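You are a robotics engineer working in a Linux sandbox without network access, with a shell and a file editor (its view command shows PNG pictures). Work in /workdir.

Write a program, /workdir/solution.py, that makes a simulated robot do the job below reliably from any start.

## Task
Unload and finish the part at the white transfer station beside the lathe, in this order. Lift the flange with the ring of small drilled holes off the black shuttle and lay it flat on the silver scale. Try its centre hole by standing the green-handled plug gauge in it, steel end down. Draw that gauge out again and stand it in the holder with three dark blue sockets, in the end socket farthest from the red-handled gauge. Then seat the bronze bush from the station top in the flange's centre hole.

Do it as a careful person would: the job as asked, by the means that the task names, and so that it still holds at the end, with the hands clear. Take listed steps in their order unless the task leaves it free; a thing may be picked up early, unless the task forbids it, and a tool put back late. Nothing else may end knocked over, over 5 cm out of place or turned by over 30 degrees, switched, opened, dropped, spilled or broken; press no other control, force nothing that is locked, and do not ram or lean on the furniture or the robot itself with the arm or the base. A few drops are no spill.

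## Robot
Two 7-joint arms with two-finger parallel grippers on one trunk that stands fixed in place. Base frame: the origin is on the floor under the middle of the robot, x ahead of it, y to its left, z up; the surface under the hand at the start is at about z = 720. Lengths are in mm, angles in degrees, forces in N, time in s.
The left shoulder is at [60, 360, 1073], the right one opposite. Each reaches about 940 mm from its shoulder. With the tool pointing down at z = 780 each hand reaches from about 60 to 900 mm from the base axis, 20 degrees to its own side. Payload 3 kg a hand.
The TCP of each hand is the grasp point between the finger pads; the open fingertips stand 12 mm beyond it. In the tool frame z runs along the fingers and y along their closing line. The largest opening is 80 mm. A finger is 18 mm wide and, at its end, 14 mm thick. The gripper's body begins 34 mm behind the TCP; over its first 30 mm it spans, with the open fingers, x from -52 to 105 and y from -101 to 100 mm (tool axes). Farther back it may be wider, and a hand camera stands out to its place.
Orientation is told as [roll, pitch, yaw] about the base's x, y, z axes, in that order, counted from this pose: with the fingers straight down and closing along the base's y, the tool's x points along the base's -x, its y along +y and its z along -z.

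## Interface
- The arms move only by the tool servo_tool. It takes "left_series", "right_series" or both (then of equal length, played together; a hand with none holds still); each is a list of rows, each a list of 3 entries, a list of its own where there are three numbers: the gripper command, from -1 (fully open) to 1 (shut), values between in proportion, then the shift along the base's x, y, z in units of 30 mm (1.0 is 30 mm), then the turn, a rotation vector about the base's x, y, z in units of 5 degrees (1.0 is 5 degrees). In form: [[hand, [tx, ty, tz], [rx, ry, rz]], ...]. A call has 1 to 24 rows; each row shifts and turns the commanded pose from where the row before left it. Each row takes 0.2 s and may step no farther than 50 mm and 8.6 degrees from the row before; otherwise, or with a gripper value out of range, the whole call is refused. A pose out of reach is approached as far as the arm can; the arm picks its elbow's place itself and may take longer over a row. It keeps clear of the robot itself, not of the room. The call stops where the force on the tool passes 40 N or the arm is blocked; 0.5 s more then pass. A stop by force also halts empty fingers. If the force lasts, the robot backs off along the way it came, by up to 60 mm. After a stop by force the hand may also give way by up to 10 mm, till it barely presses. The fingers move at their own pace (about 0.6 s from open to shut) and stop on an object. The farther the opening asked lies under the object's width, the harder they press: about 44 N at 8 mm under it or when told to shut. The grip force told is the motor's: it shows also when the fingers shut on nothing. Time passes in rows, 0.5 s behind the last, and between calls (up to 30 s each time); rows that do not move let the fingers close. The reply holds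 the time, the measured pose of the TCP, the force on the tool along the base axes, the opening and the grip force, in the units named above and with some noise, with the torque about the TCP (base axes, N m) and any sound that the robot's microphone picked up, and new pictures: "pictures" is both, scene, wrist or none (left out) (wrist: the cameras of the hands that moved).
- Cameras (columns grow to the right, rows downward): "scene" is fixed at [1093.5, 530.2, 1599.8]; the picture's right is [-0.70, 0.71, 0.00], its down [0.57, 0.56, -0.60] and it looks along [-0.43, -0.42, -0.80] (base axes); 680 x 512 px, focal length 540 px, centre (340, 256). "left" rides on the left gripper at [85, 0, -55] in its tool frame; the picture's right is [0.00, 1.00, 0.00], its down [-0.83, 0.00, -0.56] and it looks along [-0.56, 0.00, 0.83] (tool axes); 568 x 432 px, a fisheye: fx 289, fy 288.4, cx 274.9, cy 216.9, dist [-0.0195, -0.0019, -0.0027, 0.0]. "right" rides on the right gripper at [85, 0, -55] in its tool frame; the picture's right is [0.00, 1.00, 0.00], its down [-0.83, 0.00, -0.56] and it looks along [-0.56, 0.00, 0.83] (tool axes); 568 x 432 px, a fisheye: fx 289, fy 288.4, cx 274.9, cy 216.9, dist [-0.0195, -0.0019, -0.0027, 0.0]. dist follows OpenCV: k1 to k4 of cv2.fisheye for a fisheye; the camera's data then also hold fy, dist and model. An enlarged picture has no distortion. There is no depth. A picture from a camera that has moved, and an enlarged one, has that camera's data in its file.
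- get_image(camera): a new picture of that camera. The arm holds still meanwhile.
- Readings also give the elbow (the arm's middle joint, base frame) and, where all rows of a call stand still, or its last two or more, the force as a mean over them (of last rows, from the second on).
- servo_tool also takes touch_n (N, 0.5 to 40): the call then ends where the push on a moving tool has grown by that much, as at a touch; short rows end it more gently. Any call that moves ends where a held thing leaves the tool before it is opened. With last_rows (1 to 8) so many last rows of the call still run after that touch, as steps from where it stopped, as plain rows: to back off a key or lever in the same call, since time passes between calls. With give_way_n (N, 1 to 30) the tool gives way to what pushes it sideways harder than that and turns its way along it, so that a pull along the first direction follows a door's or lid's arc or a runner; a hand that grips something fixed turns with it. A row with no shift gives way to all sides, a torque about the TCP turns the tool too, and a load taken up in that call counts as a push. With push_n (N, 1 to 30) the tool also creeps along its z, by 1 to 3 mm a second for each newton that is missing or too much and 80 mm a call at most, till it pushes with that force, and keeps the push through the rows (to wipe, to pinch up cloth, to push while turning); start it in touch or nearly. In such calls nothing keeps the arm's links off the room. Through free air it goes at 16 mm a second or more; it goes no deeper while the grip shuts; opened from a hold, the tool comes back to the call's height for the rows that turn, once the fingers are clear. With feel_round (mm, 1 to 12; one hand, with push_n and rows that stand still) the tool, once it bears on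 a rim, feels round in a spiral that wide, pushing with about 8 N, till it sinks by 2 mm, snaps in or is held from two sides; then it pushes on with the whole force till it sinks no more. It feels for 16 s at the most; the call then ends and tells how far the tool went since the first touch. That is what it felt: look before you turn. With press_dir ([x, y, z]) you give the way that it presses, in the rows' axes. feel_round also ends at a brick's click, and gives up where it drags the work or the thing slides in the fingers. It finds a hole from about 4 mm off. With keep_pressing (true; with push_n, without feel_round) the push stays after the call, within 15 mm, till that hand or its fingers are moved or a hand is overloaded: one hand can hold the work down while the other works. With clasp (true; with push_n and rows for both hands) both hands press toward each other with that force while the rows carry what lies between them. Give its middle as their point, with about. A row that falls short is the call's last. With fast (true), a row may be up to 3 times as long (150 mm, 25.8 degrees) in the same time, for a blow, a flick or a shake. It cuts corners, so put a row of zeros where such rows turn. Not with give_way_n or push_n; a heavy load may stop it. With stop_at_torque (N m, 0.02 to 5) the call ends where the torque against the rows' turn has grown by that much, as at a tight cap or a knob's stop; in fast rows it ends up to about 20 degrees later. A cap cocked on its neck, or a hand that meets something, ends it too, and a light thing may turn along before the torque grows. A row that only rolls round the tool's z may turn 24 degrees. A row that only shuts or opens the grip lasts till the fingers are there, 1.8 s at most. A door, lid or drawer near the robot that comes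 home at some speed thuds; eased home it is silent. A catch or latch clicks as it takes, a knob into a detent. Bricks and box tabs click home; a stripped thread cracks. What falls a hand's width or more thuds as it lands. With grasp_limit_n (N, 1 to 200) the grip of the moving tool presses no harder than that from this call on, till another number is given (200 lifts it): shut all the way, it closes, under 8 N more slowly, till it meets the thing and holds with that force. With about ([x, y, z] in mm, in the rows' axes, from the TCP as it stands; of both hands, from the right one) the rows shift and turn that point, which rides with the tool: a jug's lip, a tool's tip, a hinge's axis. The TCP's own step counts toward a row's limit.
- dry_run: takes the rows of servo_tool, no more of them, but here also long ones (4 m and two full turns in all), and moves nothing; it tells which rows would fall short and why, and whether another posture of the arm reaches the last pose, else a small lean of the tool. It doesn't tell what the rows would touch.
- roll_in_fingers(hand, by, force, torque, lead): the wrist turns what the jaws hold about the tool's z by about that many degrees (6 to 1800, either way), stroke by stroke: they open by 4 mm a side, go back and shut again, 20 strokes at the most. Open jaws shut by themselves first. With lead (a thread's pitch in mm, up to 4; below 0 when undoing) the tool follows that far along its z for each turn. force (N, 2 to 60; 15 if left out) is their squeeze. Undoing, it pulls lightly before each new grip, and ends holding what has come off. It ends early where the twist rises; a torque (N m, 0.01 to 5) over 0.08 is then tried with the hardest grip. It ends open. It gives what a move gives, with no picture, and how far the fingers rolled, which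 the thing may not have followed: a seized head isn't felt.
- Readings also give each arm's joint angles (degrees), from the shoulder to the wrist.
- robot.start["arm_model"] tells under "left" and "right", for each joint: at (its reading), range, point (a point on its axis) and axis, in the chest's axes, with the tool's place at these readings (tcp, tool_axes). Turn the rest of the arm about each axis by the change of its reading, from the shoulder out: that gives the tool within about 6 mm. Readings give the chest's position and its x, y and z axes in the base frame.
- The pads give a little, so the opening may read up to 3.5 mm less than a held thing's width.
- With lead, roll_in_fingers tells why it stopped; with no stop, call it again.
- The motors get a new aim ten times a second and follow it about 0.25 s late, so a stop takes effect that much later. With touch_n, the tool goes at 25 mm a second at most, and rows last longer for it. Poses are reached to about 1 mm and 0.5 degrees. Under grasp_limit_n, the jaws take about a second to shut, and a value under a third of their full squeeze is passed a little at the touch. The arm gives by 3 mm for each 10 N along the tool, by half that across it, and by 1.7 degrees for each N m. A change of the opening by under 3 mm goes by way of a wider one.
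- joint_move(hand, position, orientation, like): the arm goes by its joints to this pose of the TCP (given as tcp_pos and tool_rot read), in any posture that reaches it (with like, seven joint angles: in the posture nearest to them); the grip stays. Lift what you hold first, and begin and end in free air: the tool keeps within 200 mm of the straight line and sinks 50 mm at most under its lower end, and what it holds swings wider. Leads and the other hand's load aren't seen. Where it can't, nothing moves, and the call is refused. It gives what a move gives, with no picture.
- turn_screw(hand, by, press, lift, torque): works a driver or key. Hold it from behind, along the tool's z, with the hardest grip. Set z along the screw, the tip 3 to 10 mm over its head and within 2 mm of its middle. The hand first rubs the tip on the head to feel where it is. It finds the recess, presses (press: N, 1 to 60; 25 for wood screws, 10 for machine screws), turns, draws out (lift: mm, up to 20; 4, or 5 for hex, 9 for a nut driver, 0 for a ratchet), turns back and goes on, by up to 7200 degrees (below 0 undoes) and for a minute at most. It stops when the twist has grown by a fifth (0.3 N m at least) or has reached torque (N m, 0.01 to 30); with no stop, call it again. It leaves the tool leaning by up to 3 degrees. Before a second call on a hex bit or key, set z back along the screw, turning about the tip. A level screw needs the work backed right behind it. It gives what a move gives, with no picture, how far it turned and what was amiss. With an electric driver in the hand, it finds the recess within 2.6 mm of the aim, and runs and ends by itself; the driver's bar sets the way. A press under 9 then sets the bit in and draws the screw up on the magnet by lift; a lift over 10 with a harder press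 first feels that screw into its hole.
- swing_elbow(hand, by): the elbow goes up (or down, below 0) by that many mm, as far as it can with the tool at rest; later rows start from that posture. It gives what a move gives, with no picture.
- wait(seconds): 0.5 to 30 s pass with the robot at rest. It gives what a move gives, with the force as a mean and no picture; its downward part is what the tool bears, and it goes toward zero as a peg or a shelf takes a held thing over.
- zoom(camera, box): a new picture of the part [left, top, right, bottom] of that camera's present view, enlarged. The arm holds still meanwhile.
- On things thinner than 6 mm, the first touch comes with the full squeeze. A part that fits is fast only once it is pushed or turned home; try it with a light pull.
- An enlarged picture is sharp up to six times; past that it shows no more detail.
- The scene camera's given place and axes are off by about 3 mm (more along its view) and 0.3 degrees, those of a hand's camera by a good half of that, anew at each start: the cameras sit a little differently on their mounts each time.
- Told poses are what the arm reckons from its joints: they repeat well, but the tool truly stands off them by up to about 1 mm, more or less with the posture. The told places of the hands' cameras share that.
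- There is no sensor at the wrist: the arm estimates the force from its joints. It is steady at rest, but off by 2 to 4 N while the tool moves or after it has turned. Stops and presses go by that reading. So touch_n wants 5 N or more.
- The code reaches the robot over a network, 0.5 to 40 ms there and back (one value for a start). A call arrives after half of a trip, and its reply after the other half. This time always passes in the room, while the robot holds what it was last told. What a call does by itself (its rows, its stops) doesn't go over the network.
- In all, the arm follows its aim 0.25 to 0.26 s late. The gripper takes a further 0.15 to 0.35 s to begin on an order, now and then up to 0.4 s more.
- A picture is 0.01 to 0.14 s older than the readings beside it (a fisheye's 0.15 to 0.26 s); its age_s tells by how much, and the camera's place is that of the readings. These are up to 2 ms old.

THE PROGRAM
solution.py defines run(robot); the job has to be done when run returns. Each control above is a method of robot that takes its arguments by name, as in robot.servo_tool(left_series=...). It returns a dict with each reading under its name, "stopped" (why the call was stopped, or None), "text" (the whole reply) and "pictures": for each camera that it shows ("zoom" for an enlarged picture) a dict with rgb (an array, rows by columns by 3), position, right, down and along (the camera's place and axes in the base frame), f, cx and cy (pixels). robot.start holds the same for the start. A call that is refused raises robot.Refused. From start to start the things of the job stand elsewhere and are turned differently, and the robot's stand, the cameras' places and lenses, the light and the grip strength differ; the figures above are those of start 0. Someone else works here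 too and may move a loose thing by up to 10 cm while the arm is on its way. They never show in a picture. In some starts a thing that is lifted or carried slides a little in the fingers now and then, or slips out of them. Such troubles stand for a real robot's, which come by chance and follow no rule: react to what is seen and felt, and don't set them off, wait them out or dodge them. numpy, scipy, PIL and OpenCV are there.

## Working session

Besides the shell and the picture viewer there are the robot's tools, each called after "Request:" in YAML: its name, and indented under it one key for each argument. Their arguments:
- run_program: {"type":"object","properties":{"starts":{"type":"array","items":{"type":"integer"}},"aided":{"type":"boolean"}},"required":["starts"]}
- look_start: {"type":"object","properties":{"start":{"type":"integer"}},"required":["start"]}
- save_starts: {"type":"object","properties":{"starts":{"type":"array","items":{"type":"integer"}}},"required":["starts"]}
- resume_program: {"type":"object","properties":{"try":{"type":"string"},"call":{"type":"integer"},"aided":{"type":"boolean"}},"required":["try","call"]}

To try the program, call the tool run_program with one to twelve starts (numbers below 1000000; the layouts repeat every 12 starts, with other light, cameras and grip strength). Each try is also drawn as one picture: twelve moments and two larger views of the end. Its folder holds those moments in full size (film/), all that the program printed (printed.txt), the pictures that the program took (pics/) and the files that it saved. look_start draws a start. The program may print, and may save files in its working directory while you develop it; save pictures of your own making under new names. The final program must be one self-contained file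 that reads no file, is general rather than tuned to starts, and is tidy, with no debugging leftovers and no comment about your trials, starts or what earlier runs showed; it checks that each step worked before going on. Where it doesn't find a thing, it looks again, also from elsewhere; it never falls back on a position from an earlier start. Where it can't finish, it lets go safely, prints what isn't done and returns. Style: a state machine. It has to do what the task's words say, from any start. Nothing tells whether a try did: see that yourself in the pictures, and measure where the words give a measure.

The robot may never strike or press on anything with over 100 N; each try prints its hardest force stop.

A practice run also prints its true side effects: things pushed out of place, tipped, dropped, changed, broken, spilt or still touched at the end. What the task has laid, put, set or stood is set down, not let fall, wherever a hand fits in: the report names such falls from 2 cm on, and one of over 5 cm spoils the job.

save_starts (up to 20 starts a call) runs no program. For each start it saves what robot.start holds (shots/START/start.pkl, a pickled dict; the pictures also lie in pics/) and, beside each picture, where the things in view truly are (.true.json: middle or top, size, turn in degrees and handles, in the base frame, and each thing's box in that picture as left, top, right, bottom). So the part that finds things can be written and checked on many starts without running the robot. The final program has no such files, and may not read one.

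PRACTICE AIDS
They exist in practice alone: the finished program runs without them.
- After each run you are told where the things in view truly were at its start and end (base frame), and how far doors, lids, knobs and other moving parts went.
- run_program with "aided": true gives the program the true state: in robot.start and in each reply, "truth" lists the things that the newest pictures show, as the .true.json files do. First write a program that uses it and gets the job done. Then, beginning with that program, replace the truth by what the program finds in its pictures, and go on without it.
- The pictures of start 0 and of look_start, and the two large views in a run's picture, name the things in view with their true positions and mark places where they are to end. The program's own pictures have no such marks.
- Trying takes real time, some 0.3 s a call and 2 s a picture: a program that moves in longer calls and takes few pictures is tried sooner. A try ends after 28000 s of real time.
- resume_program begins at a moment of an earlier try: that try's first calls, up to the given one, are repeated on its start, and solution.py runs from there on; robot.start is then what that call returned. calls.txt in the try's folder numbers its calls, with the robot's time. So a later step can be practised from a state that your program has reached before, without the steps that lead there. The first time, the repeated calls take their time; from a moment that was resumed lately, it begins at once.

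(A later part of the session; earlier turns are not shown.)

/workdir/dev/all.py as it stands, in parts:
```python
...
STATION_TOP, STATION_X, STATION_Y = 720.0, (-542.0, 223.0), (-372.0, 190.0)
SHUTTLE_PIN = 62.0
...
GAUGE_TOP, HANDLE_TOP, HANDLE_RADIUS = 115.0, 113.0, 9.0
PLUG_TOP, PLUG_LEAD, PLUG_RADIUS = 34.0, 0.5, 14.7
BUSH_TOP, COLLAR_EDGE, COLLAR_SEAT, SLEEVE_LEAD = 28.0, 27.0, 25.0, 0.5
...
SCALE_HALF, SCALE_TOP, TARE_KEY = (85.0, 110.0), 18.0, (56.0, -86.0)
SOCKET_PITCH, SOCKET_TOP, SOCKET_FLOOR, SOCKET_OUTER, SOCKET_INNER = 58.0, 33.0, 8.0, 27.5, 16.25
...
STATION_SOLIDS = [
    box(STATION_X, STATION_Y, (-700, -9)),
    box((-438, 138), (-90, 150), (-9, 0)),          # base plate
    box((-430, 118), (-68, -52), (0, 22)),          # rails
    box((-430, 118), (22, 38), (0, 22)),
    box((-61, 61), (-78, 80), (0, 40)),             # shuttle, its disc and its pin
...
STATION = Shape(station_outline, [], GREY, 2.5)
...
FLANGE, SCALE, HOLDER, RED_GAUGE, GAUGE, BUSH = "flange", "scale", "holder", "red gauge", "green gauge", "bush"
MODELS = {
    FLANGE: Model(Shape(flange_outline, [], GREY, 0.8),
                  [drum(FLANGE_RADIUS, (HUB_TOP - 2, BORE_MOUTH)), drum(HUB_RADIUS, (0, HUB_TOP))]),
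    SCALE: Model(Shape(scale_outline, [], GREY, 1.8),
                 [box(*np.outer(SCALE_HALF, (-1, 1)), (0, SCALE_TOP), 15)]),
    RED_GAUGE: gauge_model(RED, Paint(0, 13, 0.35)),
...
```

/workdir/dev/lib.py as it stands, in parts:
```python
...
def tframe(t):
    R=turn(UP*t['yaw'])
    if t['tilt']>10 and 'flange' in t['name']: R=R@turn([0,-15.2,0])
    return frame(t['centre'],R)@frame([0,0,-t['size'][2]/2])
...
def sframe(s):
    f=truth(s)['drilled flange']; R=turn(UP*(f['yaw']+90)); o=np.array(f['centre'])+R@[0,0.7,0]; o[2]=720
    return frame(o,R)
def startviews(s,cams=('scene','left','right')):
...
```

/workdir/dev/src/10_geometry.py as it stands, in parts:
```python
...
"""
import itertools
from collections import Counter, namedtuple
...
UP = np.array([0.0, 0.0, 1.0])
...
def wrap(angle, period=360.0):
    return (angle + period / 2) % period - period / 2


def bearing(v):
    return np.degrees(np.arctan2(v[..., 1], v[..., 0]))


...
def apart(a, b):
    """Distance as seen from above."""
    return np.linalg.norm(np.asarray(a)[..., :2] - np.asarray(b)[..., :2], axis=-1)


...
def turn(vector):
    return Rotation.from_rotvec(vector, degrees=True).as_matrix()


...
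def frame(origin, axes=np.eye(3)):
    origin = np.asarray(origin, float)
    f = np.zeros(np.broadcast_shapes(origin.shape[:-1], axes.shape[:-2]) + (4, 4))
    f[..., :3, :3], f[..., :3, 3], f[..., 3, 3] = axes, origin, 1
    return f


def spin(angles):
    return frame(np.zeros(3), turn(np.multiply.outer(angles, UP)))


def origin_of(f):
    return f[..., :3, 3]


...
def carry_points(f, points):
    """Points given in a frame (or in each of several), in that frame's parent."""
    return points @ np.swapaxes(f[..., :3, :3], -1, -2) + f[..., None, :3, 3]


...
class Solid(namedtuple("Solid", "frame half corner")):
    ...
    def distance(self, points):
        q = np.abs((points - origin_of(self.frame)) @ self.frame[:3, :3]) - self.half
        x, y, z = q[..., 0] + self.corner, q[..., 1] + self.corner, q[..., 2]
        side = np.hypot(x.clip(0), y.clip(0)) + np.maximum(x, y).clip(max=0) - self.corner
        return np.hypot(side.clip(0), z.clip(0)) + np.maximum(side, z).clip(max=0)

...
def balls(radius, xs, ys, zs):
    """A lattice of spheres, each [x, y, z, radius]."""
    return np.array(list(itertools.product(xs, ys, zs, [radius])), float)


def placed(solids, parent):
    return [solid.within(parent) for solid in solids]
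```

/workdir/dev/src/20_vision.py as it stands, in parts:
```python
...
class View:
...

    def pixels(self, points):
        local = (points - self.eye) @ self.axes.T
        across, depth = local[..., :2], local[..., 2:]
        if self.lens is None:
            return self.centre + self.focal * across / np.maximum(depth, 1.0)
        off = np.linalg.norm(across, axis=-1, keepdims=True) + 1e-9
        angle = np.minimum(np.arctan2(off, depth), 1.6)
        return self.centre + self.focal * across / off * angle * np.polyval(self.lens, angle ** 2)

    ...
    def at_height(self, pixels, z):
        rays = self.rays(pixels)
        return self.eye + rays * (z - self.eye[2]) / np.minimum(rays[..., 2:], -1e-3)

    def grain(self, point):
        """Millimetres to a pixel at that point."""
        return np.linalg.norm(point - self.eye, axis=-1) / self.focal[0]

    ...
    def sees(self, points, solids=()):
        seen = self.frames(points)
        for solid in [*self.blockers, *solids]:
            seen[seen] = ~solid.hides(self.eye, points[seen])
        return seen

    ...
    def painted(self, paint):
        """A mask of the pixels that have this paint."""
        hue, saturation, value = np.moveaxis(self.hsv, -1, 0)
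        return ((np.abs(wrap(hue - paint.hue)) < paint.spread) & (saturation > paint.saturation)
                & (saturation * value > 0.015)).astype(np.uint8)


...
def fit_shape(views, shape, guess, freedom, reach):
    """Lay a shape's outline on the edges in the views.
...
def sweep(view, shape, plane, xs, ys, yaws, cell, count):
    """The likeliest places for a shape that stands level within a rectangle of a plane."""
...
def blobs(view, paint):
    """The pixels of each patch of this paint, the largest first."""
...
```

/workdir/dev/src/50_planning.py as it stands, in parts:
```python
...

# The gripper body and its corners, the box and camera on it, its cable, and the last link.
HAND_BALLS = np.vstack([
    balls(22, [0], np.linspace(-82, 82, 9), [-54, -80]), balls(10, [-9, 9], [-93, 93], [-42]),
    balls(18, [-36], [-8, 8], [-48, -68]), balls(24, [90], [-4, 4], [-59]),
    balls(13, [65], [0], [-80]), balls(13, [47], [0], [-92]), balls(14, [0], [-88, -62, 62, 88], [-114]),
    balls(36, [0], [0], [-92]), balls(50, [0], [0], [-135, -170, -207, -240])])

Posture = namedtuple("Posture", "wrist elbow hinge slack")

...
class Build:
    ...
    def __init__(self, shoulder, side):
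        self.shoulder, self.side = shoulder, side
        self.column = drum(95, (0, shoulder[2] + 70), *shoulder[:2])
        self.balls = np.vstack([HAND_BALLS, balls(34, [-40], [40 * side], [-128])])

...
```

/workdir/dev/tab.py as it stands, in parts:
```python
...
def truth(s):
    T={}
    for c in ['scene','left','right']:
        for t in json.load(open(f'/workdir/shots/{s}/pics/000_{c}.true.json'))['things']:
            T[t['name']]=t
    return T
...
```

View /workdir/dev/a.png

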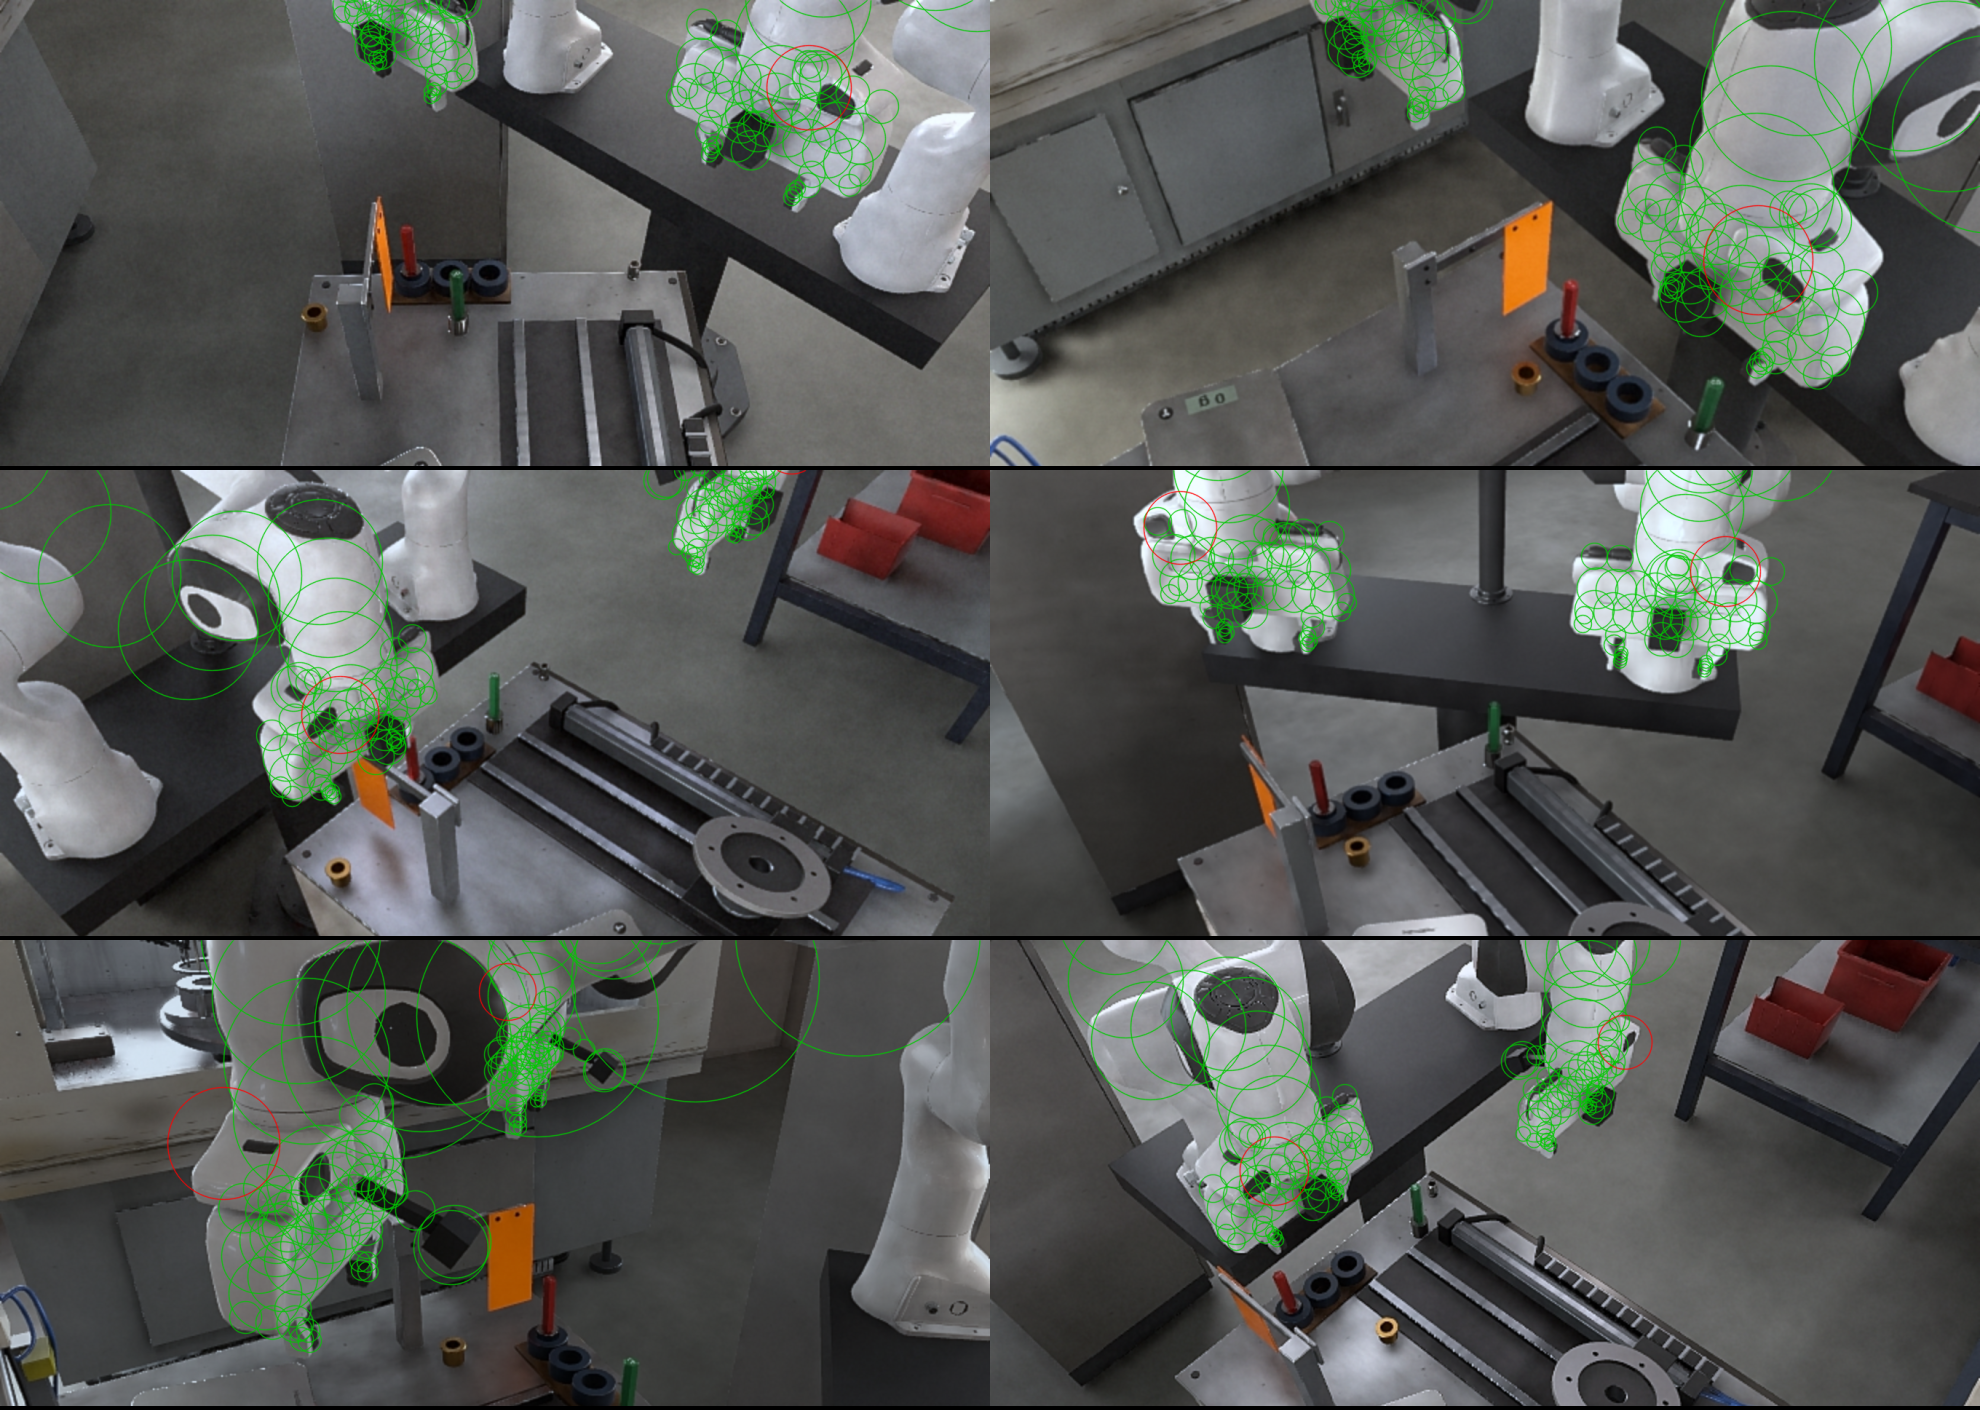

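```bash
cd /workdir/dev
python3 - <<'E'
p='src/50_planning.py'; s=open(p).read()
s=s.replace("np.vstack([HAND_BALLS, balls(34, [-40], [40 * side], [-128])])","np.vstack([HAND_BALLS, LEFT_WRIST_BALLS * [1, side, 1, 1]])")
s=s.replace(", balls(14, [0], [-88, -62, 62, 88], [-114]),",",").replace("on it, its cable, and the last link.","on it, and the last link;\n# then that link's beak and cable, which are mirrored on the right arm.")
s=s.replace("-207, -240])])\n","-207, -240])])\nLEFT_WRIST_BALLS = np.vstack([balls(34, [-12, 12], [60], [-128]), balls(16, [0], [-88, -62], [-112])])\n")
open(p,'w').write(s)
p='src/10_geometry.py'; s=open(p).read()
s=s.replace("import itertools","import copy\nimport itertools")
open(p,'w').write(s)
p='src/20_vision.py'; s=open(p).read()
s=s.replace('''    def pixels(self''','''    def toward(self, point, radius, solids):
        """This view with just those blockers and solids that may hide something near a point."""
        line = np.linspace(self.eye, point, 60)
        view = copy.copy(self)
        view.blockers = [solid for solid in [*self.blockers, *solids]
                         if np.any(solid.distance(line) < np.linspace(12, radius + 12, 60))]
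        return view

    def pixels(self''')
open(p,'w').write(s)
E
cat > src/40_bench.py <<'E'
# ---------------------------------------------------------------- finding things

STANDING, LOOSE = (8, 8, 0, 0, 0, 8), (8, 8, 8, 8, 8, 8)
KEEP_SCORE, FIND_SCORE = 0.42, 0.55


def outline_points(name, place):
    return carry_points(place, MODELS[name].shape.outline(np.array([1e3, 0, 1e3]))[:, :3])


def bounds(name, place):
    """The middle and radius of a sphere round a thing's outline."""
    points = outline_points(name, place)
    middle = (points.min(axis=0) + points.max(axis=0)) / 2
    return middle, np.linalg.norm(points - middle, axis=1).max()


def lying(middle, yaw, height):
    """The frame of a thing on its side, given the point of its axis at that height over its foot."""
    return frame(middle) @ spin(yaw) @ frame(np.zeros(3), turn([0, 90, 0])) @ frame(-UP * height)


class Bench:
    """What is known of the station and of the things on it."""

    def __init__(self):
        self.station = None
        self.places = {}
        self.grains = {}
        self.missing = set(MODELS)

    def solids(self, *without):
        fixed = [] if self.station is None else placed(STATION_SOLIDS, self.station)
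        return fixed + [solid for name, place in self.places.items() if name not in without
                        for solid in placed(MODELS[name].solids, place)]

    def note(self, name, place, grain=np.inf):
        self.places[name], self.grains[name] = place, grain
        self.missing.discard(name)

    def forget(self, name):
        self.places.pop(name, None)
        self.missing.add(name)

    def over_station(self, point):
        x, y, _ = (point - origin_of(self.station)) @ self.station[:3, :3]
        return STATION_X[0] - 15 < x < STATION_X[1] + 15 and STATION_Y[0] - 15 < y < STATION_Y[1] + 25

    def find_station(self, views):
        """Look for the flange, and round it for the station's edges."""
        shape = MODELS[FLANGE].shape
        level = frame(UP * (STATION_TOP + SHUTTLE_PIN))
        for view in views:
            for guess in sweep(view, shape, level, (0, 1150), (-1100, 1100), [0], 6.0, 5):
                flange = fit_shape([view], shape, guess, (12, 12, 0, 12, 12, 0), 18)
                if flange.score < KEEP_SCORE:
                    continue
                plane = frame([*origin_of(flange.frame)[:2], STATION_TOP])
                for place in sweep(view, STATION, plane, (-40, 40), (-40, 40), np.arange(0, 360, 1.5), 5.0, 2):
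                    fit = fit_shape(views, STATION, place, STANDING, 14)
                    if fit.score > KEEP_SCORE:
                        self.station = fit.frame
                        return True
        return False

    def fit_station(self, views, freedom):
        things = self.solids()[len(STATION_SOLIDS):]
        views = [view.toward(origin_of(self.station), np.inf, things) for view in views]
        return fit_shape(views, STATION, self.station, freedom, 12)

    def measure(self, views, name, guess, freedom, reach):
        """Fit a thing near a guess; the score counts its paint too."""
        model = MODELS[name]
        views = [view.toward(*bounds(name, guess), self.solids(name)[2:]) for view in views]
        fit = fit_shape(views, model.shape, guess, freedom, reach)
        if model.paint is None:
            return fit
        view = views[0]
        spots = carry_points(fit.frame, model.spots)
        columns, rows = np.rint(view.pixels(spots[view.sees(spots)])).astype(int).T
        share = view.painted(model.paint)[rows, columns].sum() / max(len(rows), 1)
        return fit._replace(score=fit.score * min(1.0, share / 0.65))

    def exposure(self, view, name, place):
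        """The share of a thing that the view would show."""
        view = view.toward(*bounds(name, place), self.solids(name)[2:])
        return view.sees(outline_points(name, place)).mean()

    def patches(self, view, name, height, longest):
        """Patches of a thing's paint over the station, as points at that height above it."""
        patches = [view.at_height(blob, STATION_TOP + height) for blob in blobs(view, MODELS[name].paint)]
        return [points for points in patches if self.over_station(points.mean(axis=0))
                and 12 < np.ptp(points, axis=0).max() < longest][:3]

    def upright_guesses(self, view, name):
        def swept(height, yaws, cell, count):
            plane = self.station @ frame(UP * height)
            return sweep(view, MODELS[name].shape, plane, STATION_X, STATION_Y, yaws, cell, count)

        if name == FLANGE:
            return swept(SHUTTLE_PIN, [0], 6.0, 2) + swept(SCALE_TOP, [0], 6.0, 2)
        if name == SCALE:
            return swept(0, np.arange(0, 180, 4), 3.5, 30)
        if name == HOLDER:
            return swept(0, np.arange(0, 180, 6), 3.0, 3)
        if name == BUSH:
            return swept(0, [0], 2.0, 3)
        foot = SOCKET_FLOOR if name == RED_GAUGE else 0.0
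        guesses = []
        for height, sense in ((GAUGE_TOP, 1), (PLUG_TOP, -1)):
            for blob in blobs(view, MODELS[name].paint)[:8]:
                points = view.at_height(blob, STATION_TOP + foot + height)
                away = sense * apart(points, view.eye)
                end = points[away > away.max() - 2 * HANDLE_RADIUS].mean(axis=0)
                guesses.append(frame(end - UP * height))
        return guesses

    def fallen_guesses(self, view, name):
        guesses = []
        for height in PLUG_RADIUS + np.array([0.0, 20.0, 44.0]):
            for points in self.patches(view, name, height, 125 if name == GAUGE else 65):
                middle = points.mean(axis=0)
                if name == GAUGE:
                    yaw = bearing(np.linalg.eigh(np.cov(points.T))[1][:, -1])
                    guesses += [lying(middle, yaw + flip, (PLUG_TOP + GAUGE_TOP) / 2) for flip in (0, 180)]
                else:
                    guesses += [lying(middle, yaw, BUSH_TOP / 2) for yaw in range(0, 360, 30)]
                    guesses += [frame(middle, turn([flip, 0, 0])) @ frame(-UP * BUSH_TOP / 2) for flip in (0, 180)]
        return guesses

    def plausible(self, view, name, place):
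        """Whether a thing could be there: over the station, inside nothing else, and in sight."""
        points = outline_points(name, place)
        return (self.over_station(points.mean(axis=0))
                and all(np.mean(solid.distance(points) < -2) < 0.06 for solid in self.solids(*MODELS))
                and self.exposure(view, name, place) > 0.5)

    def best_of(self, view, name, guesses, freedom):
        guesses = itertools.islice((guess for guess in guesses if self.plausible(view, name, guess)),
                                   4 if name == SCALE else None)
        fits = [self.measure([view], name, guess, freedom, 18 if name == FLANGE else 7) for guess in guesses]
        fits = [self.measure([view], name, fit.frame, freedom, 4) for fit in fits if fit.score > FIND_SCORE / 2]
        fits = [fit for fit in fits if fit.score > FIND_SCORE and self.plausible(view, name, fit.frame)]
        return max(fits, key=lambda fit: fit.score, default=None)

    def discover(self, view, name):
        """Look for a thing anywhere on the station."""
        return self.best_of(view, name, self.upright_guesses(view, name), LOOSE if name == FLANGE else STANDING)


E
cat >> lib.py <<'E'
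NAMES={FLANGE:'drilled flange',SCALE:'parts scale',HOLDER:'gauge holder',RED_GAUGE:'red plug gauge',GAUGE:'green plug gauge',BUSH:'bronze bush'}
def truth2(s):
    T={}
    for k in (s%12,s%12+12):
        if k<20: T.update(truth(k))
    return T
E
cat > t16.py <<'E'
from lib import *
import lib
lib.FIND_SCORE=0.3
for s in map(int,sys.argv[1:]):
    V=startviews(s); b=Bench(); t=time.time(); ok=b.find_station(V); S=sframe(s)
    if not ok: print(s,'NO STATION'); b.station=S
    f=b.fit_station(V[1:],STANDING); g=b.fit_station(V[:1],(8,8,8,0,0,0))
    print(s,'station',(origin_of(b.station)-origin_of(S))[:2],(origin_of(f.frame)-origin_of(S))[:2],round(wrap(bearing(f.frame[:3,0])-bearing(S[:3,0])),2),round(f.score,2),round(g.score,2),origin_of(g.frame)-origin_of(S),'%.1fs'%(time.time()-t))
    T=truth2(s)
    for n in MODELS:
        out='   %-12s'%n
        for v in V:
            t=time.time(); f=b.discover(v,n); t=time.time()-t
            tr=tframe(T[NAMES[n]]) if NAMES[n] in T else np.eye(4)
            e=apart(origin_of(f.frame),origin_of(tr)) if f else 0
            out+=' | x%.1f g%.1f t%.2f %s %.1fs'%(b.exposure(v,n,tr),v.grain(origin_of(tr)),b.measure([v],n,tr,STANDING,8).score,'%.2f e%3.0f%s'%(f.score,e,'!!' if e>16 else '  ') if f else '    ---    ',t)
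        print(out)
E
(python3 t16.py 0 1 2 3 4 5 6 7 8 9 > o1.txt &  python3 t16.py 10 11 12 13 14 15 16 17 18 19 > o2.txt; wait); cat o1.txt o2.txt
```

```text
0 station [-0.  -1.7] [-0.39 -1.84] -0.09 0.83 0.93 [1.12 3.55 1.39] 0.5s
   flange       | x1.0 g1.6 t0.80 0.88 e  6   0.1s | x1.0 g2.0 t0.84 0.83 e  4   0.2s | x1.0 g2.3 t0.81 0.51 e 16   0.1s
   scale        | x1.0 g1.8 t1.00 1.00 e  5   0.3s | x1.0 g2.4 t0.91 0.91 e  3   0.4s | x0.7 g2.2 t0.97 0.97 e  2   0.4s
   red gauge    | x1.0 g2.2 t0.71 0.71 e  6   0.1s | x1.0 g2.2 t0.48 0.63 e  2   0.1s | x1.0 g1.4 t0.72 0.73 e  1   0.2s
   green gauge  | x1.0 g2.1 t0.81 0.78 e  5   0.1s | x1.0 g2.0 t0.71 0.76 e  1   0.1s | x1.0 g1.5 t0.76 0.70 e  3   0.1s
   holder       | x1.0 g2.2 t0.81 0.80 e  7   0.3s | x1.0 g2.1 t0.80 0.79 e  2   0.3s | x1.0 g1.4 t0.86 0.85 e  1   0.3s
   bush         | x1.0 g2.2 t1.00 1.00 e  7   0.2s | x0.9 g2.5 t0.76 0.77 e  2   0.2s | x0.8 g1.7 t0.85 0.85 e  1   0.2s
1 station [0.85 0.48] [1.07 0.31] -0.25 0.71 0.79 [-1.82 -1.7  -3.87] 0.3s
   flange       | x0.9 g1.5 t0.92 0.92 e  2   0.1s | x1.0 g2.1 t0.77 0.79 e  2   0.3s | x0.5 g2.2 t0.86 0.54 e 14   0.1s
   scale        | x1.0 g1.8 t0.92 0.91 e  5   0.3s | x0.9 g2.4 t0.76 0.69 e427!! 0.4s | x1.0 g2.0 t0.86 0.86 e  3   0.3s
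   red gauge    | x1.0 g1.9 t0.81 0.83 e  4   0.1s | x1.0 g1.7 t0.75 0.77 e  4   0.1s | x0.8 g1.6 t0.55 0.69 e  2   0.2s
   green gauge  | x1.0 g1.8 t0.85 0.85 e  2   0.2s | x0.3 g1.5 t0.59 0.51 e  7   0.1s | x0.5 g1.9 t0.76     ---     0.0s
   holder       | x1.0 g1.8 t0.90 0.89 e  3   0.3s | x1.0 g1.7 t0.88 0.89 e  3   0.4s | x0.9 g1.7 t0.83 0.83 e  3   0.3s
   bush         | x1.0 g1.8 t0.91 0.90 e  2   0.2s | x1.0 g1.7 t0.92 0.93 e  3   0.2s | x1.0 g1.6 t0.74 0.75 e  2   0.3s
2 station [ 0.46 -3.13] [ 0.09 -2.99] -0.13 0.58 0.87 [12.81  1.    9.6 ] 0.4s
   flange       | x1.0 g1.2 t0.78 0.93 e  6   0.2s | x0.7 g1.9 t0.86 0.86 e  2   0.2s | x0.3 g2.1 t0.83 0.32 e428!! 0.1s
   scale        | x1.0 g1.4 t0.78 0.78 e  9   0.5s | x1.0 g2.4 t0.99 0.99 e  2   0.4s | x1.0 g2.0 t0.91 0.91 e  4   0.4s
   red gauge    | x1.0 g1.8 t0.65 0.65 e  7   0.2s | x0.1 g1.9 t0.00     ---     0.0s | x1.0 g1.5 t0.83 0.83 e  1   0.1s
   green gauge  | x0.9 g1.6 t0.79 0.80 e  5   0.2s | x0.8 g1.6 t0.72 0.81 e  2   0.1s | x1.0 g1.7 t0.85 0.85 e  1   0.1s
   holder       | x1.0 g1.7 t0.89 0.90 e  7   0.4s | x0.5 g1.8 t0.96 0.95 e  4   0.3s | x1.0 g1.5 t0.85 0.85 e  2   0.3s
   bush         | x1.0 g1.7 t0.97 0.97 e  8   0.2s | x1.0 g1.9 t1.00 1.00 e  2   0.3s | x1.0 g1.5 t0.86 0.85 e  1   0.3s
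3 station [-9.14  2.19] [-3.95 -1.81] 0.33 0.76 0.93 [-4.5   5.27  8.13] 0.4s
   flange       | x1.0 g2.1 t0.88 0.86 e  6   0.1s | x0.1 g2.4 t0.71 0.54 e124!! 0.2s | x1.0 g2.4 t0.90     ---     0.1s
   scale        | x1.0 g2.2 t0.75 0.78 e370!! 0.2s | x0.5 g3.3 t0.90 0.68 e 69!! 0.4s | x0.5 g2.2 t0.99 0.76 e340!! 0.3s
   red gauge    | x1.0 g2.7 t0.81 0.81 e  8   0.1s | x0.0 g3.4 t0.00     ---     0.0s | x1.0 g1.3 t0.65 0.65 e  1   0.1s
   green gauge  | x1.0 g2.8 t0.82 0.82 e 11   0.1s | x0.0 g2.7 t0.00     ---     0.0s | x0.6 g1.5 t0.85 0.85 e  1   0.1s
   holder       | x1.0 g2.7 t0.88 0.89 e  9   0.3s | x0.0 g3.2 t0.00     ---     0.2s | x1.0 g1.3 t0.80 0.81 e  1   0.3s
   bush         | x1.0 g2.6 t1.00 1.00 e  7   0.3s | x0.2 g3.7 t0.00     ---     0.3s | x0.4 g1.6 t0.65     ---     0.3s
4 station [0.75 1.17] [-0.4  -0.26] 0.09 0.53 0.86 [ 2.37 -3.01 -2.54] 2.2s
   flange       | x1.0 g2.1 t0.90 0.89 e  8   0.1s | x0.5 g1.7 t0.73 0.34 e121!! 0.2s | x0.8 g2.0 t0.72 0.31 e403!! 0.1s
   scale        | x1.0 g2.1 t0.88 0.88 e  5   0.3s | x0.7 g2.0 t0.90 0.90 e  7   0.2s | x0.8 g1.7 t0.76 0.76 e  2   0.3s
   red gauge    | x1.0 g2.4 t0.83 0.84 e  6   0.2s | x0.0 g1.8 t0.00     ---     0.0s | x1.0 g1.3 t0.93 1.00 e  1   0.1s
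   green gauge  | x1.0 g2.6 t0.70 0.89 e  7   0.1s | x0.0 g1.3 t0.00     ---     0.0s | x1.0 g1.6 t0.87 0.92 e  0   0.1s
   holder       | x1.0 g2.5 t0.91 0.90 e  7   0.5s | x0.0 g1.7 t0.00     ---     0.3s | x1.0 g1.3 t0.88 0.88 e  1   0.4s
   bush         | x1.0 g2.3 t1.00 1.00 e  5   0.2s | x1.0 g1.6 t0.72 0.73 e  4   0.2s | x1.0 g1.4 t0.87 0.88 e  0   0.3s
5 station [ 0.14 -1.02] [ 0.71 -1.69] 0.08 0.79 0.87 [ 0.08 -2.35  3.49] 0.4s
   flange       | x1.0 g1.9 t0.88 0.47 e  8   0.1s | x0.2 g1.9 t0.71 0.40 e351!! 0.2s | x0.5 g2.1 t0.80 0.31 e403!! 0.1s
   scale        | x0.7 g1.8 t1.00 0.70 e148!! 0.3s | x0.9 g2.5 t0.75     ---     0.2s | x0.9 g2.1 t0.94 0.66 e339!! 0.5s
   red gauge    | x0.8 g2.2 t0.64 0.70 e 13   0.3s | x0.0 g2.0 t0.00     ---     0.0s | x0.6 g1.5 t0.80 0.80 e  3   0.1s
   green gauge  | x1.0 g2.2 t0.89 0.91 e  2   0.1s | x0.3 g1.8 t0.00     ---     0.0s | x1.0 g1.5 t0.66 0.64 e  3   0.1s
   holder       | x0.7 g2.2 t0.44 0.38 e 11   0.3s | x0.0 g1.8 t0.00     ---     0.4s | x0.7 g1.5 t0.93 0.93 e  3   0.3s
   bush         | x1.0 g2.1 t0.98 0.98 e  1   0.2s | x0.0 g2.4 t0.00     ---     0.2s | x0.9 g1.6 t0.86 0.84 e  2   0.2s
6 station [ 0.61 -0.41] [ 0.74 -0.48] -0.1 0.82 0.73 [ 3.48  0.49 -1.73] 0.2s
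   flange       | x1.0 g1.6 t0.83 0.85 e  4   0.2s | x1.0 g1.6 t0.83 0.87 e  1   0.1s | x1.0 g2.2 t0.87     ---     0.0s
   scale        | x1.0 g1.9 t0.55 0.75 e  5   0.3s | x1.0 g2.1 t0.67 0.67 e  0   0.2s | x0.8 g2.1 t0.92 0.92 e  2   0.4s
   red gauge    | x1.0 g2.0 t0.57 0.73 e  6   0.1s | x0.7 g2.2 t0.69 0.70 e  4   0.1s | x1.0 g1.3 t0.87 0.88 e  1   0.1s
   green gauge  | x1.0 g1.8 t0.78 0.82 e  5   0.1s | x0.3 g1.9 t0.00     ---     0.0s | x0.0 g1.5 t0.00     ---     0.0s
   holder       | x1.0 g2.0 t0.87 0.87 e  6   0.4s | x0.9 g2.1 t0.81 0.80 e  4   0.3s | x1.0 g1.4 t0.86 0.86 e  1   0.4s
   bush         | x1.0 g2.0 t0.97 0.98 e  5   0.3s | x1.0 g2.2 t0.87 0.86 e  0   0.3s | x1.0 g1.5 t0.95 0.95 e  2   0.2s
7 station [-2.17 -1.37] [-1.72 -1.31] 0.08 0.71 0.84 [-1.71 -1.62  0.34] 0.2s
   flange       | x1.0 g2.2 t0.90 0.90 e  3   0.1s | x1.0 g1.6 t0.84 0.84 e  3   0.2s | x1.0 g2.1 t0.80 0.48 e  8   0.1s
   scale        | x1.0 g2.1 t0.97 0.97 e  1   0.2s | x0.6 g2.2 t0.64 0.44 e111!! 0.3s | x0.9 g2.1 t0.79 0.79 e  5   0.3s
   red gauge    | x0.8 g2.4 t0.97 0.96 e  1   0.1s | x0.5 g2.1 t0.40 0.45 e  3   0.1s | x1.0 g1.4 t0.81 0.81 e  2   0.1s
   green gauge  | x1.0 g2.7 t0.91 0.92 e  2   0.1s | x0.1 g1.6 t0.00     ---     0.0s | x0.0 g1.8 t0.00     ---     0.0s
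   holder       | x0.9 g2.5 t0.92 0.92 e  0   0.3s | x1.0 g1.9 t0.87 0.85 e  3   0.3s | x0.5 g1.5 t0.76 0.31 e116!! 0.4s
   bush         | x1.0 g2.6 t1.00 1.00 e  2   0.2s | x0.9 g1.7 t0.84 0.93 e  3   0.3s | x0.0 g1.6 t0.00     ---     0.3s
8 station [0.51 0.93] [0.37 0.9 ] 0.06 0.75 0.8 [1.45 2.64 5.24] 0.4s
   flange       | x1.0 g2.1 t0.87 0.64 e  2   0.1s | x0.7 g1.8 t0.77 0.79 e  3   0.1s | x0.3 g2.1 t0.86 0.51 e 43!! 0.1s
   scale        | x1.0 g1.9 t1.00 1.00 e  4   0.2s | x1.0 g2.3 t0.76 0.76 e  3   0.2s | x0.9 g1.7 t0.85 0.85 e  1   0.3s
   red gauge    | x0.7 g2.3 t0.75 0.77 e  8   0.1s | x0.0 g1.9 t0.00     ---     0.0s | x0.7 g1.3 t0.90 0.94 e  1   0.2s
   green gauge  | x1.0 g2.5 t0.62 0.78 e 11   0.1s | x0.0 g1.6 t0.00     ---     0.0s | x0.2 g1.7 t0.00     ---     0.1s
   holder       | x0.8 g2.3 t0.91 0.91 e  8   0.3s | x0.0 g1.8 t0.00     ---     0.2s | x0.8 g1.5 t0.74 0.73 e  2   0.4s
   bush         | x1.0 g2.1 t1.00 1.00 e  7   0.3s | x0.0 g2.4 t0.00     ---     0.2s | x1.0 g1.2 t1.00 1.00 e  2   0.1s
9 station [0.55 0.53] [0.63 0.6 ] 0.26 0.77 0.87 [ 7.78 -5.62  5.37] 0.3s
   flange       | x1.0 g1.7 t0.89 0.87 e  7   0.1s | x1.0 g1.6 t0.81 0.84 e  2   0.2s | x1.0 g2.1 t0.86 0.82 e  1   0.1s
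   scale        | x1.0 g1.8 t0.86 0.85 e  8   0.2s | x0.8 g1.9 t0.97 0.97 e  0   0.4s | x1.0 g1.8 t0.90 0.90 e  2   0.4s
   red gauge    | x1.0 g2.2 t0.73 0.74 e  8   0.1s | x0.7 g2.0 t0.49 0.64 e  3   0.1s | x1.0 g1.4 t0.63 0.82 e  1   0.1s
   green gauge  | x0.9 g2.4 t0.84 0.85 e  7   0.1s | x0.4 g1.5 t0.00 0.67 e  4   0.1s | x0.0 g1.7 t0.00     ---     0.0s
   holder       | x1.0 g2.2 t0.93 0.93 e  8   0.4s | x1.0 g1.9 t0.84 0.80 e  3   0.3s | x0.7 g1.4 t0.81 0.81 e  1   0.4s
   bush         | x1.0 g2.1 t0.32 0.91 e  8   0.2s | x1.0 g1.9 t0.84 0.84 e  4   0.3s | x1.0 g1.5 t1.00 1.00 e  1   0.2s
10 station [0.41 2.6 ] [-0.73 -0.94] 0.05 0.76 0.69 [-1.29 -3.47 -0.55] 0.5s
   flange       | x1.0 g1.6 t0.84 0.84 e  8   0.1s | x0.9 g1.9 t0.82 0.81 e  5   0.2s | x1.0 g1.9 t0.80 0.50 e  6   0.2s
   scale        | x1.0 g1.9 t0.59 0.66 e 12   0.2s | x1.0 g2.1 t0.86 0.85 e  2   0.3s | x1.0 g1.6 t0.96 0.96 e  3   0.3s
   red gauge    | x0.0 g3.1 t0.00 0.66 e336!! 0.1s | x0.0 g4.4 t0.00     ---     0.0s | x0.0 g4.4 t0.00     ---     0.0s
   green gauge  | x1.0 g2.0 t0.60 0.68 e 11   0.1s | x0.0 g1.6 t0.00     ---     0.0s | x0.0 g2.0 t0.00     ---     0.0s
   holder       | x0.1 g3.1 t0.00 0.80 e331!! 0.4s | x0.0 g4.4 t0.00     ---     0.4s | x0.0 g4.4 t0.00     ---     0.3s
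   bush         | x1.0 g2.1 t0.84 0.85 e 15   0.3s | x1.0 g2.3 t0.84 0.83 e  3   0.3s | x1.0 g1.5 t0.97 0.96 e  0   0.4s
11 station [-1.24  0.58] [-1.16  0.03] 0.05 0.89 0.72 [ 0.64 -2.49 -5.1 ] 1.5s
   flange       | x1.0 g2.3 t0.87 0.73 e 14   0.1s | x0.9 g1.7 t0.89 0.90 e  3   0.2s | x0.7 g2.1 t0.74 0.59 e 10   0.1s
   scale        | x1.0 g2.6 t0.74 0.79 e  9   0.2s | x0.8 g2.1 t0.83 0.77 e  6   0.3s | x1.0 g1.9 t0.73 0.66 e381!! 0.3s
   red gauge    | x1.0 g2.7 t0.43 0.44 e 72!! 0.1s | x0.1 g1.5 t0.00     ---     0.0s | x0.1 g1.5 t0.00     ---     0.0s
   green gauge  | x1.0 g2.5 t0.89 0.88 e  6   0.1s | x0.0 g1.2 t0.00     ---     0.0s | x0.0 g1.9 t0.00     ---     0.0s
   holder       | x1.0 g2.6 t0.87 0.88 e  7   0.5s | x0.3 g1.4 t0.96     ---     0.4s | x0.5 g1.7 t0.95 0.95 e  1   0.3s
   bush         | x1.0 g2.8 t0.93 0.92 e  6   0.2s | x0.0 g1.9 t0.00     ---     0.3s | x1.0 g1.4 t1.00 1.00 e  0   0.2s
12 station [-2.49  0.98] [-2.36  0.46] -0.02 0.64 0.7 [-2.05  0.7   6.5 ] 0.5s
   flange       | x1.0 g2.1 t0.81 0.52 e  9   0.1s | x1.0 g1.7 t0.77 0.78 e  4   0.2s | x1.0 g2.3 t0.84     ---     0.0s
   scale        | x1.0 g1.9 t1.00 1.00 e  6   0.3s | x0.7 g2.2 t0.96 0.96 e  4   0.3s | x0.6 g2.1 t0.86 0.49 e348!! 0.3s
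   red gauge    | x0.6 g1.7 t0.63 0.65 e  6   0.2s | x0.7 g2.1 t0.66 0.67 e  5   0.1s | x1.0 g1.3 t0.69 0.75 e  1   0.1s
   green gauge  | x0.6 g1.8 t0.75 0.79 e  7   0.1s | x1.0 g1.9 t0.89 0.91 e  2   0.1s | x1.0 g1.3 t0.74 0.78 e  1   0.1s
   holder       | x0.8 g1.8 t0.80 0.54 e  9   0.4s | x1.0 g2.0 t0.91 0.90 e  3   0.4s | x1.0 g1.3 t0.85 0.87 e  1   0.5s
   bush         | x1.0 g1.6 t0.82 0.82 e  4   0.2s | x1.0 g2.5 t0.98 0.98 e  3   0.4s | x1.0 g1.5 t0.95 0.96 e  1   0.3s
13 station [ 5.93 -0.63] [-0.23 -1.02] -0.08 0.72 0.87 [ 3.84  1.84 -3.32] 0.4s
   flange       | x1.0 g1.9 t0.90 0.90 e  5   0.1s | x0.9 g1.8 t0.82 0.82 e  2   0.2s | x0.5 g1.9 t0.82 0.44 e 20!! 0.1s
   scale        | x1.0 g2.1 t0.83 0.73 e415!! 0.2s | x1.0 g2.3 t0.94 0.94 e  2   0.4s | x1.0 g1.6 t0.94 0.94 e  3   0.4s
   red gauge    | x1.0 g2.4 t0.74 0.74 e  9   0.2s | x0.5 g1.7 t0.68 0.66 e  2   0.1s | x0.0 g1.3 t0.00     ---     0.0s
   green gauge  | x1.0 g2.5 t0.80 0.80 e  9   0.1s | x0.0 g1.5 t0.00     ---     0.0s | x0.0 g1.7 t0.00     ---     0.0s
   holder       | x1.0 g2.4 t0.26 0.88 e  9   0.4s | x0.7 g1.6 t0.86 0.86 e  1   0.4s | x0.0 g1.4 t0.00     ---     0.3s
   bush         | x1.0 g2.3 t0.90 0.93 e  7   0.2s | x1.0 g1.7 t0.99 0.99 e  1   0.4s | x0.6 g1.3 t1.00     ---     0.2s
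14 station [-1.06  1.23] [-0.67  1.54] -0.18 0.63 0.89 [-0.91 -0.7   3.93] 0.3s
   flange       | x1.0 g1.8 t0.90 0.89 e  0   0.1s | x0.7 g1.6 t0.68 0.67 e  1   0.2s | x0.6 g2.0 t0.72 0.40 e 34!! 0.1s
   scale        | x0.8 g1.8 t0.87 0.87 e  1   0.3s | x1.0 g2.1 t0.90 0.90 e  3   0.2s | x1.0 g1.8 t0.93 0.92 e  3   0.3s
   red gauge    | x1.0 g2.3 t0.69 0.67 e  3   0.2s | x0.0 g1.9 t0.00     ---     0.0s | x0.0 g1.4 t0.00     ---     0.0s
   green gauge  | x1.0 g2.4 t0.87 0.78 e  4   0.2s | x0.0 g1.5 t0.00     ---     0.0s | x0.4 g1.8 t0.00 0.44 e 18!! 0.1s
   holder       | x1.0 g2.4 t0.89 0.91 e  2   0.3s | x0.0 g1.8 t0.00     ---     0.3s | x0.2 g1.5 t1.00     ---     0.3s
   bush         | x1.0 g2.3 t1.00 1.00 e  4   0.3s | x0.0 g1.8 t0.00     ---     0.3s | x1.0 g1.4 t0.89 0.90 e  2   0.3s
15 station [-0.87 -2.27] [-0.87 -1.64] 0.2 0.8 0.93 [-1.42 -1.91  8.7 ] 0.2s
   flange       | x1.0 g1.7 t0.77 0.90 e  1   0.1s | x1.0 g1.8 t0.84 0.84 e  4   0.2s | x1.0 g2.3 t0.83 0.57 e 33!! 0.1s
   scale        | x1.0 g1.8 t0.99 0.99 e  4   0.3s | x0.8 g2.3 t0.89 0.88 e  3   0.2s | x0.5 g2.1 t0.61 0.76 e334!! 0.3s
   red gauge    | x1.0 g2.3 t0.59 0.78 e  9   0.2s | x1.0 g2.3 t0.52 0.70 e  3   0.1s | x1.0 g1.4 t0.72 0.76 e  1   0.1s
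   green gauge  | x1.0 g2.4 t0.55 0.89 e 12   0.1s | x0.9 g1.8 t0.82 0.82 e  1   0.1s | x0.0 g1.6 t0.00     ---     0.0s
   holder       | x1.0 g2.3 t0.89 0.88 e 10   0.3s | x1.0 g2.2 t0.79 0.79 e  3   0.3s | x1.0 g1.4 t0.83 0.84 e  1   0.4s
   bush         | x1.0 g2.2 t1.00 1.00 e  8   0.3s | x1.0 g2.5 t0.72 0.72 e  4   0.3s | x0.6 g1.6 t0.94 0.92 e  1   0.2s
16 station [-7.43  0.91] [-0.27  1.05] 0.18 0.84 0.88 [-5.51  6.74  3.25] 0.4s
   flange       | x1.0 g1.7 t0.74 0.75 e  5   0.1s | x0.3 g1.7 t0.78 0.31 e256!! 0.1s | x0.6 g1.9 t0.79     ---     0.1s
   scale        | x1.0 g1.9 t0.73 0.74 e  6   0.4s | x0.7 g2.1 t0.94 0.94 e  3   0.2s | x0.8 g1.6 t0.85 0.85 e  1   0.4s
   red gauge    | x1.0 g2.2 t0.73 0.78 e  9   0.1s | x0.0 g1.9 t0.00     ---     0.0s | x0.1 g1.3 t0.00     ---     0.0s
   green gauge  | x0.9 g2.2 t0.81 0.85 e  9   0.1s | x0.0 g1.3 t0.00     ---     0.0s | x0.9 g1.6 t0.87 0.88 e  1   0.1s
   holder       | x1.0 g2.2 t0.92 0.92 e  9   0.3s | x0.0 g1.7 t0.00     ---     0.2s | x0.3 g1.3 t0.89     ---     0.2s
   bush         | x1.0 g2.1 t0.36 0.97 e  9   0.3s | x1.0 g1.6 t0.95 0.95 e  1   0.3s | x1.0 g1.3 t0.87 0.87 e  0   0.4s
17 station [-0.15  0.42] [0.46 0.32] 0.12 0.85 0.84 [-1.71 -5.48  1.96] 0.3s
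   flange       | x1.0 g2.5 t0.91 0.90 e  6   0.0s | x0.2 g1.9 t0.79 0.41 e122!! 0.1s | x0.4 g2.1 t0.77     ---     0.2s
   scale        | x0.6 g2.4 t0.92 0.79 e148!! 0.4s | x0.9 g2.4 t0.79     ---     0.3s | x0.8 g2.1 t0.80 0.47 e406!! 0.5s
   red gauge    | x0.7 g2.8 t0.55 0.57 e  5   0.2s | x0.0 g1.9 t0.00     ---     0.0s | x1.0 g1.2 t0.70 0.82 e  2   0.1s
   green gauge  | x1.0 g2.8 t0.94 0.92 e  5   0.1s | x0.4 g1.7 t0.00     ---     0.0s | x1.0 g1.3 t0.89 0.64 e  9   0.1s
   holder       | x0.7 g2.8 t0.80     ---     0.3s | x0.0 g1.7 t0.00     ---     0.2s | x1.0 g1.3 t0.82 0.82 e  2   0.4s
   bush         | x1.0 g2.7 t1.00 1.00 e  5   0.2s | x0.0 g2.3 t0.00     ---     0.2s | x1.0 g1.2 t0.90 0.89 e  2   0.2s
18 station [-0.49  0.72] [-0.57  0.59] -0.0 0.62 0.89 [2.09 5.63 3.35] 0.2s
   flange       | x1.0 g1.7 t0.92 0.65 e  7   0.1s | x1.0 g1.8 t0.81 0.84 e  5   0.1s | x1.0 g2.2 t0.87     ---     0.0s
   scale        | x0.7 g1.6 t1.00 1.00 e  6   0.2s | x0.9 g2.3 t0.75 0.75 e  3   0.3s | x0.7 g2.2 t0.93 0.93 e  7   0.4s
   red gauge    | x0.9 g2.2 t0.67 0.70 e  9   0.2s | x1.0 g2.3 t0.61 0.68 e  1   0.2s | x1.0 g1.3 t0.76 0.78 e  1   0.1s
   green gauge  | x1.0 g2.3 t0.87 0.84 e 10   0.1s | x1.0 g1.9 t0.69 0.68 e  0   0.1s | x1.0 g1.4 t0.58 0.83 e  2   0.1s
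   holder       | x0.9 g2.2 t0.10     ---     0.2s | x1.0 g2.1 t0.79 0.79 e  2   0.4s | x1.0 g1.3 t0.82 0.82 e  2   0.4s
   bush         | x1.0 g2.0 t0.27 1.00 e  8   0.2s | x1.0 g2.2 t0.90 0.89 e  0   0.1s | x1.0 g1.5 t0.98 0.95 e  2   0.2s
19 station [-2.14 -2.34] [-1.05 -1.61] 0.0 0.78 0.76 [-2.97 -2.08  0.24] 0.4s
   flange       | x1.0 g2.3 t0.95 0.92 e  5   0.1s | x1.0 g1.8 t0.77 0.77 e  3   0.2s | x1.0 g2.4 t0.80 0.48 e 10   0.1s
   scale        | x1.0 g2.3 t1.00 1.00 e  4   0.2s | x0.8 g2.4 t0.79 0.55 e221!! 0.4s | x0.7 g2.5 t0.89 0.79 e  6   0.4s
   red gauge    | x1.0 g2.6 t0.78 0.80 e  2   0.1s | x1.0 g2.1 t0.53 0.58 e  3   0.1s | x1.0 g1.4 t0.74 0.72 e  0   0.1s
   green gauge  | x1.0 g2.9 t0.80 0.82 e  4   0.1s | x0.8 g1.6 t0.74 0.71 e  1   0.1s | x0.2 g1.6 t0.00     ---     0.1s
   holder       | x1.0 g2.7 t0.86 0.73 e 60!! 0.4s | x1.0 g1.9 t0.80 0.79 e  1   0.3s | x1.0 g1.4 t0.78 0.77 e  1   0.4s
   bush         | x1.0 g2.8 t0.90 0.89 e  3   0.1s | x1.0 g1.7 t0.93 0.92 e  1   0.2s | x1.0 g1.5 t0.90 0.90 e  1   0.2s
numpy/_core/function_base.py:162: RuntimeWarning: invalid value encountered in multiply
  y *= step
numpy/_core/function_base.py:162: RuntimeWarning: invalid value encountered in multiply
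  y *= step
```

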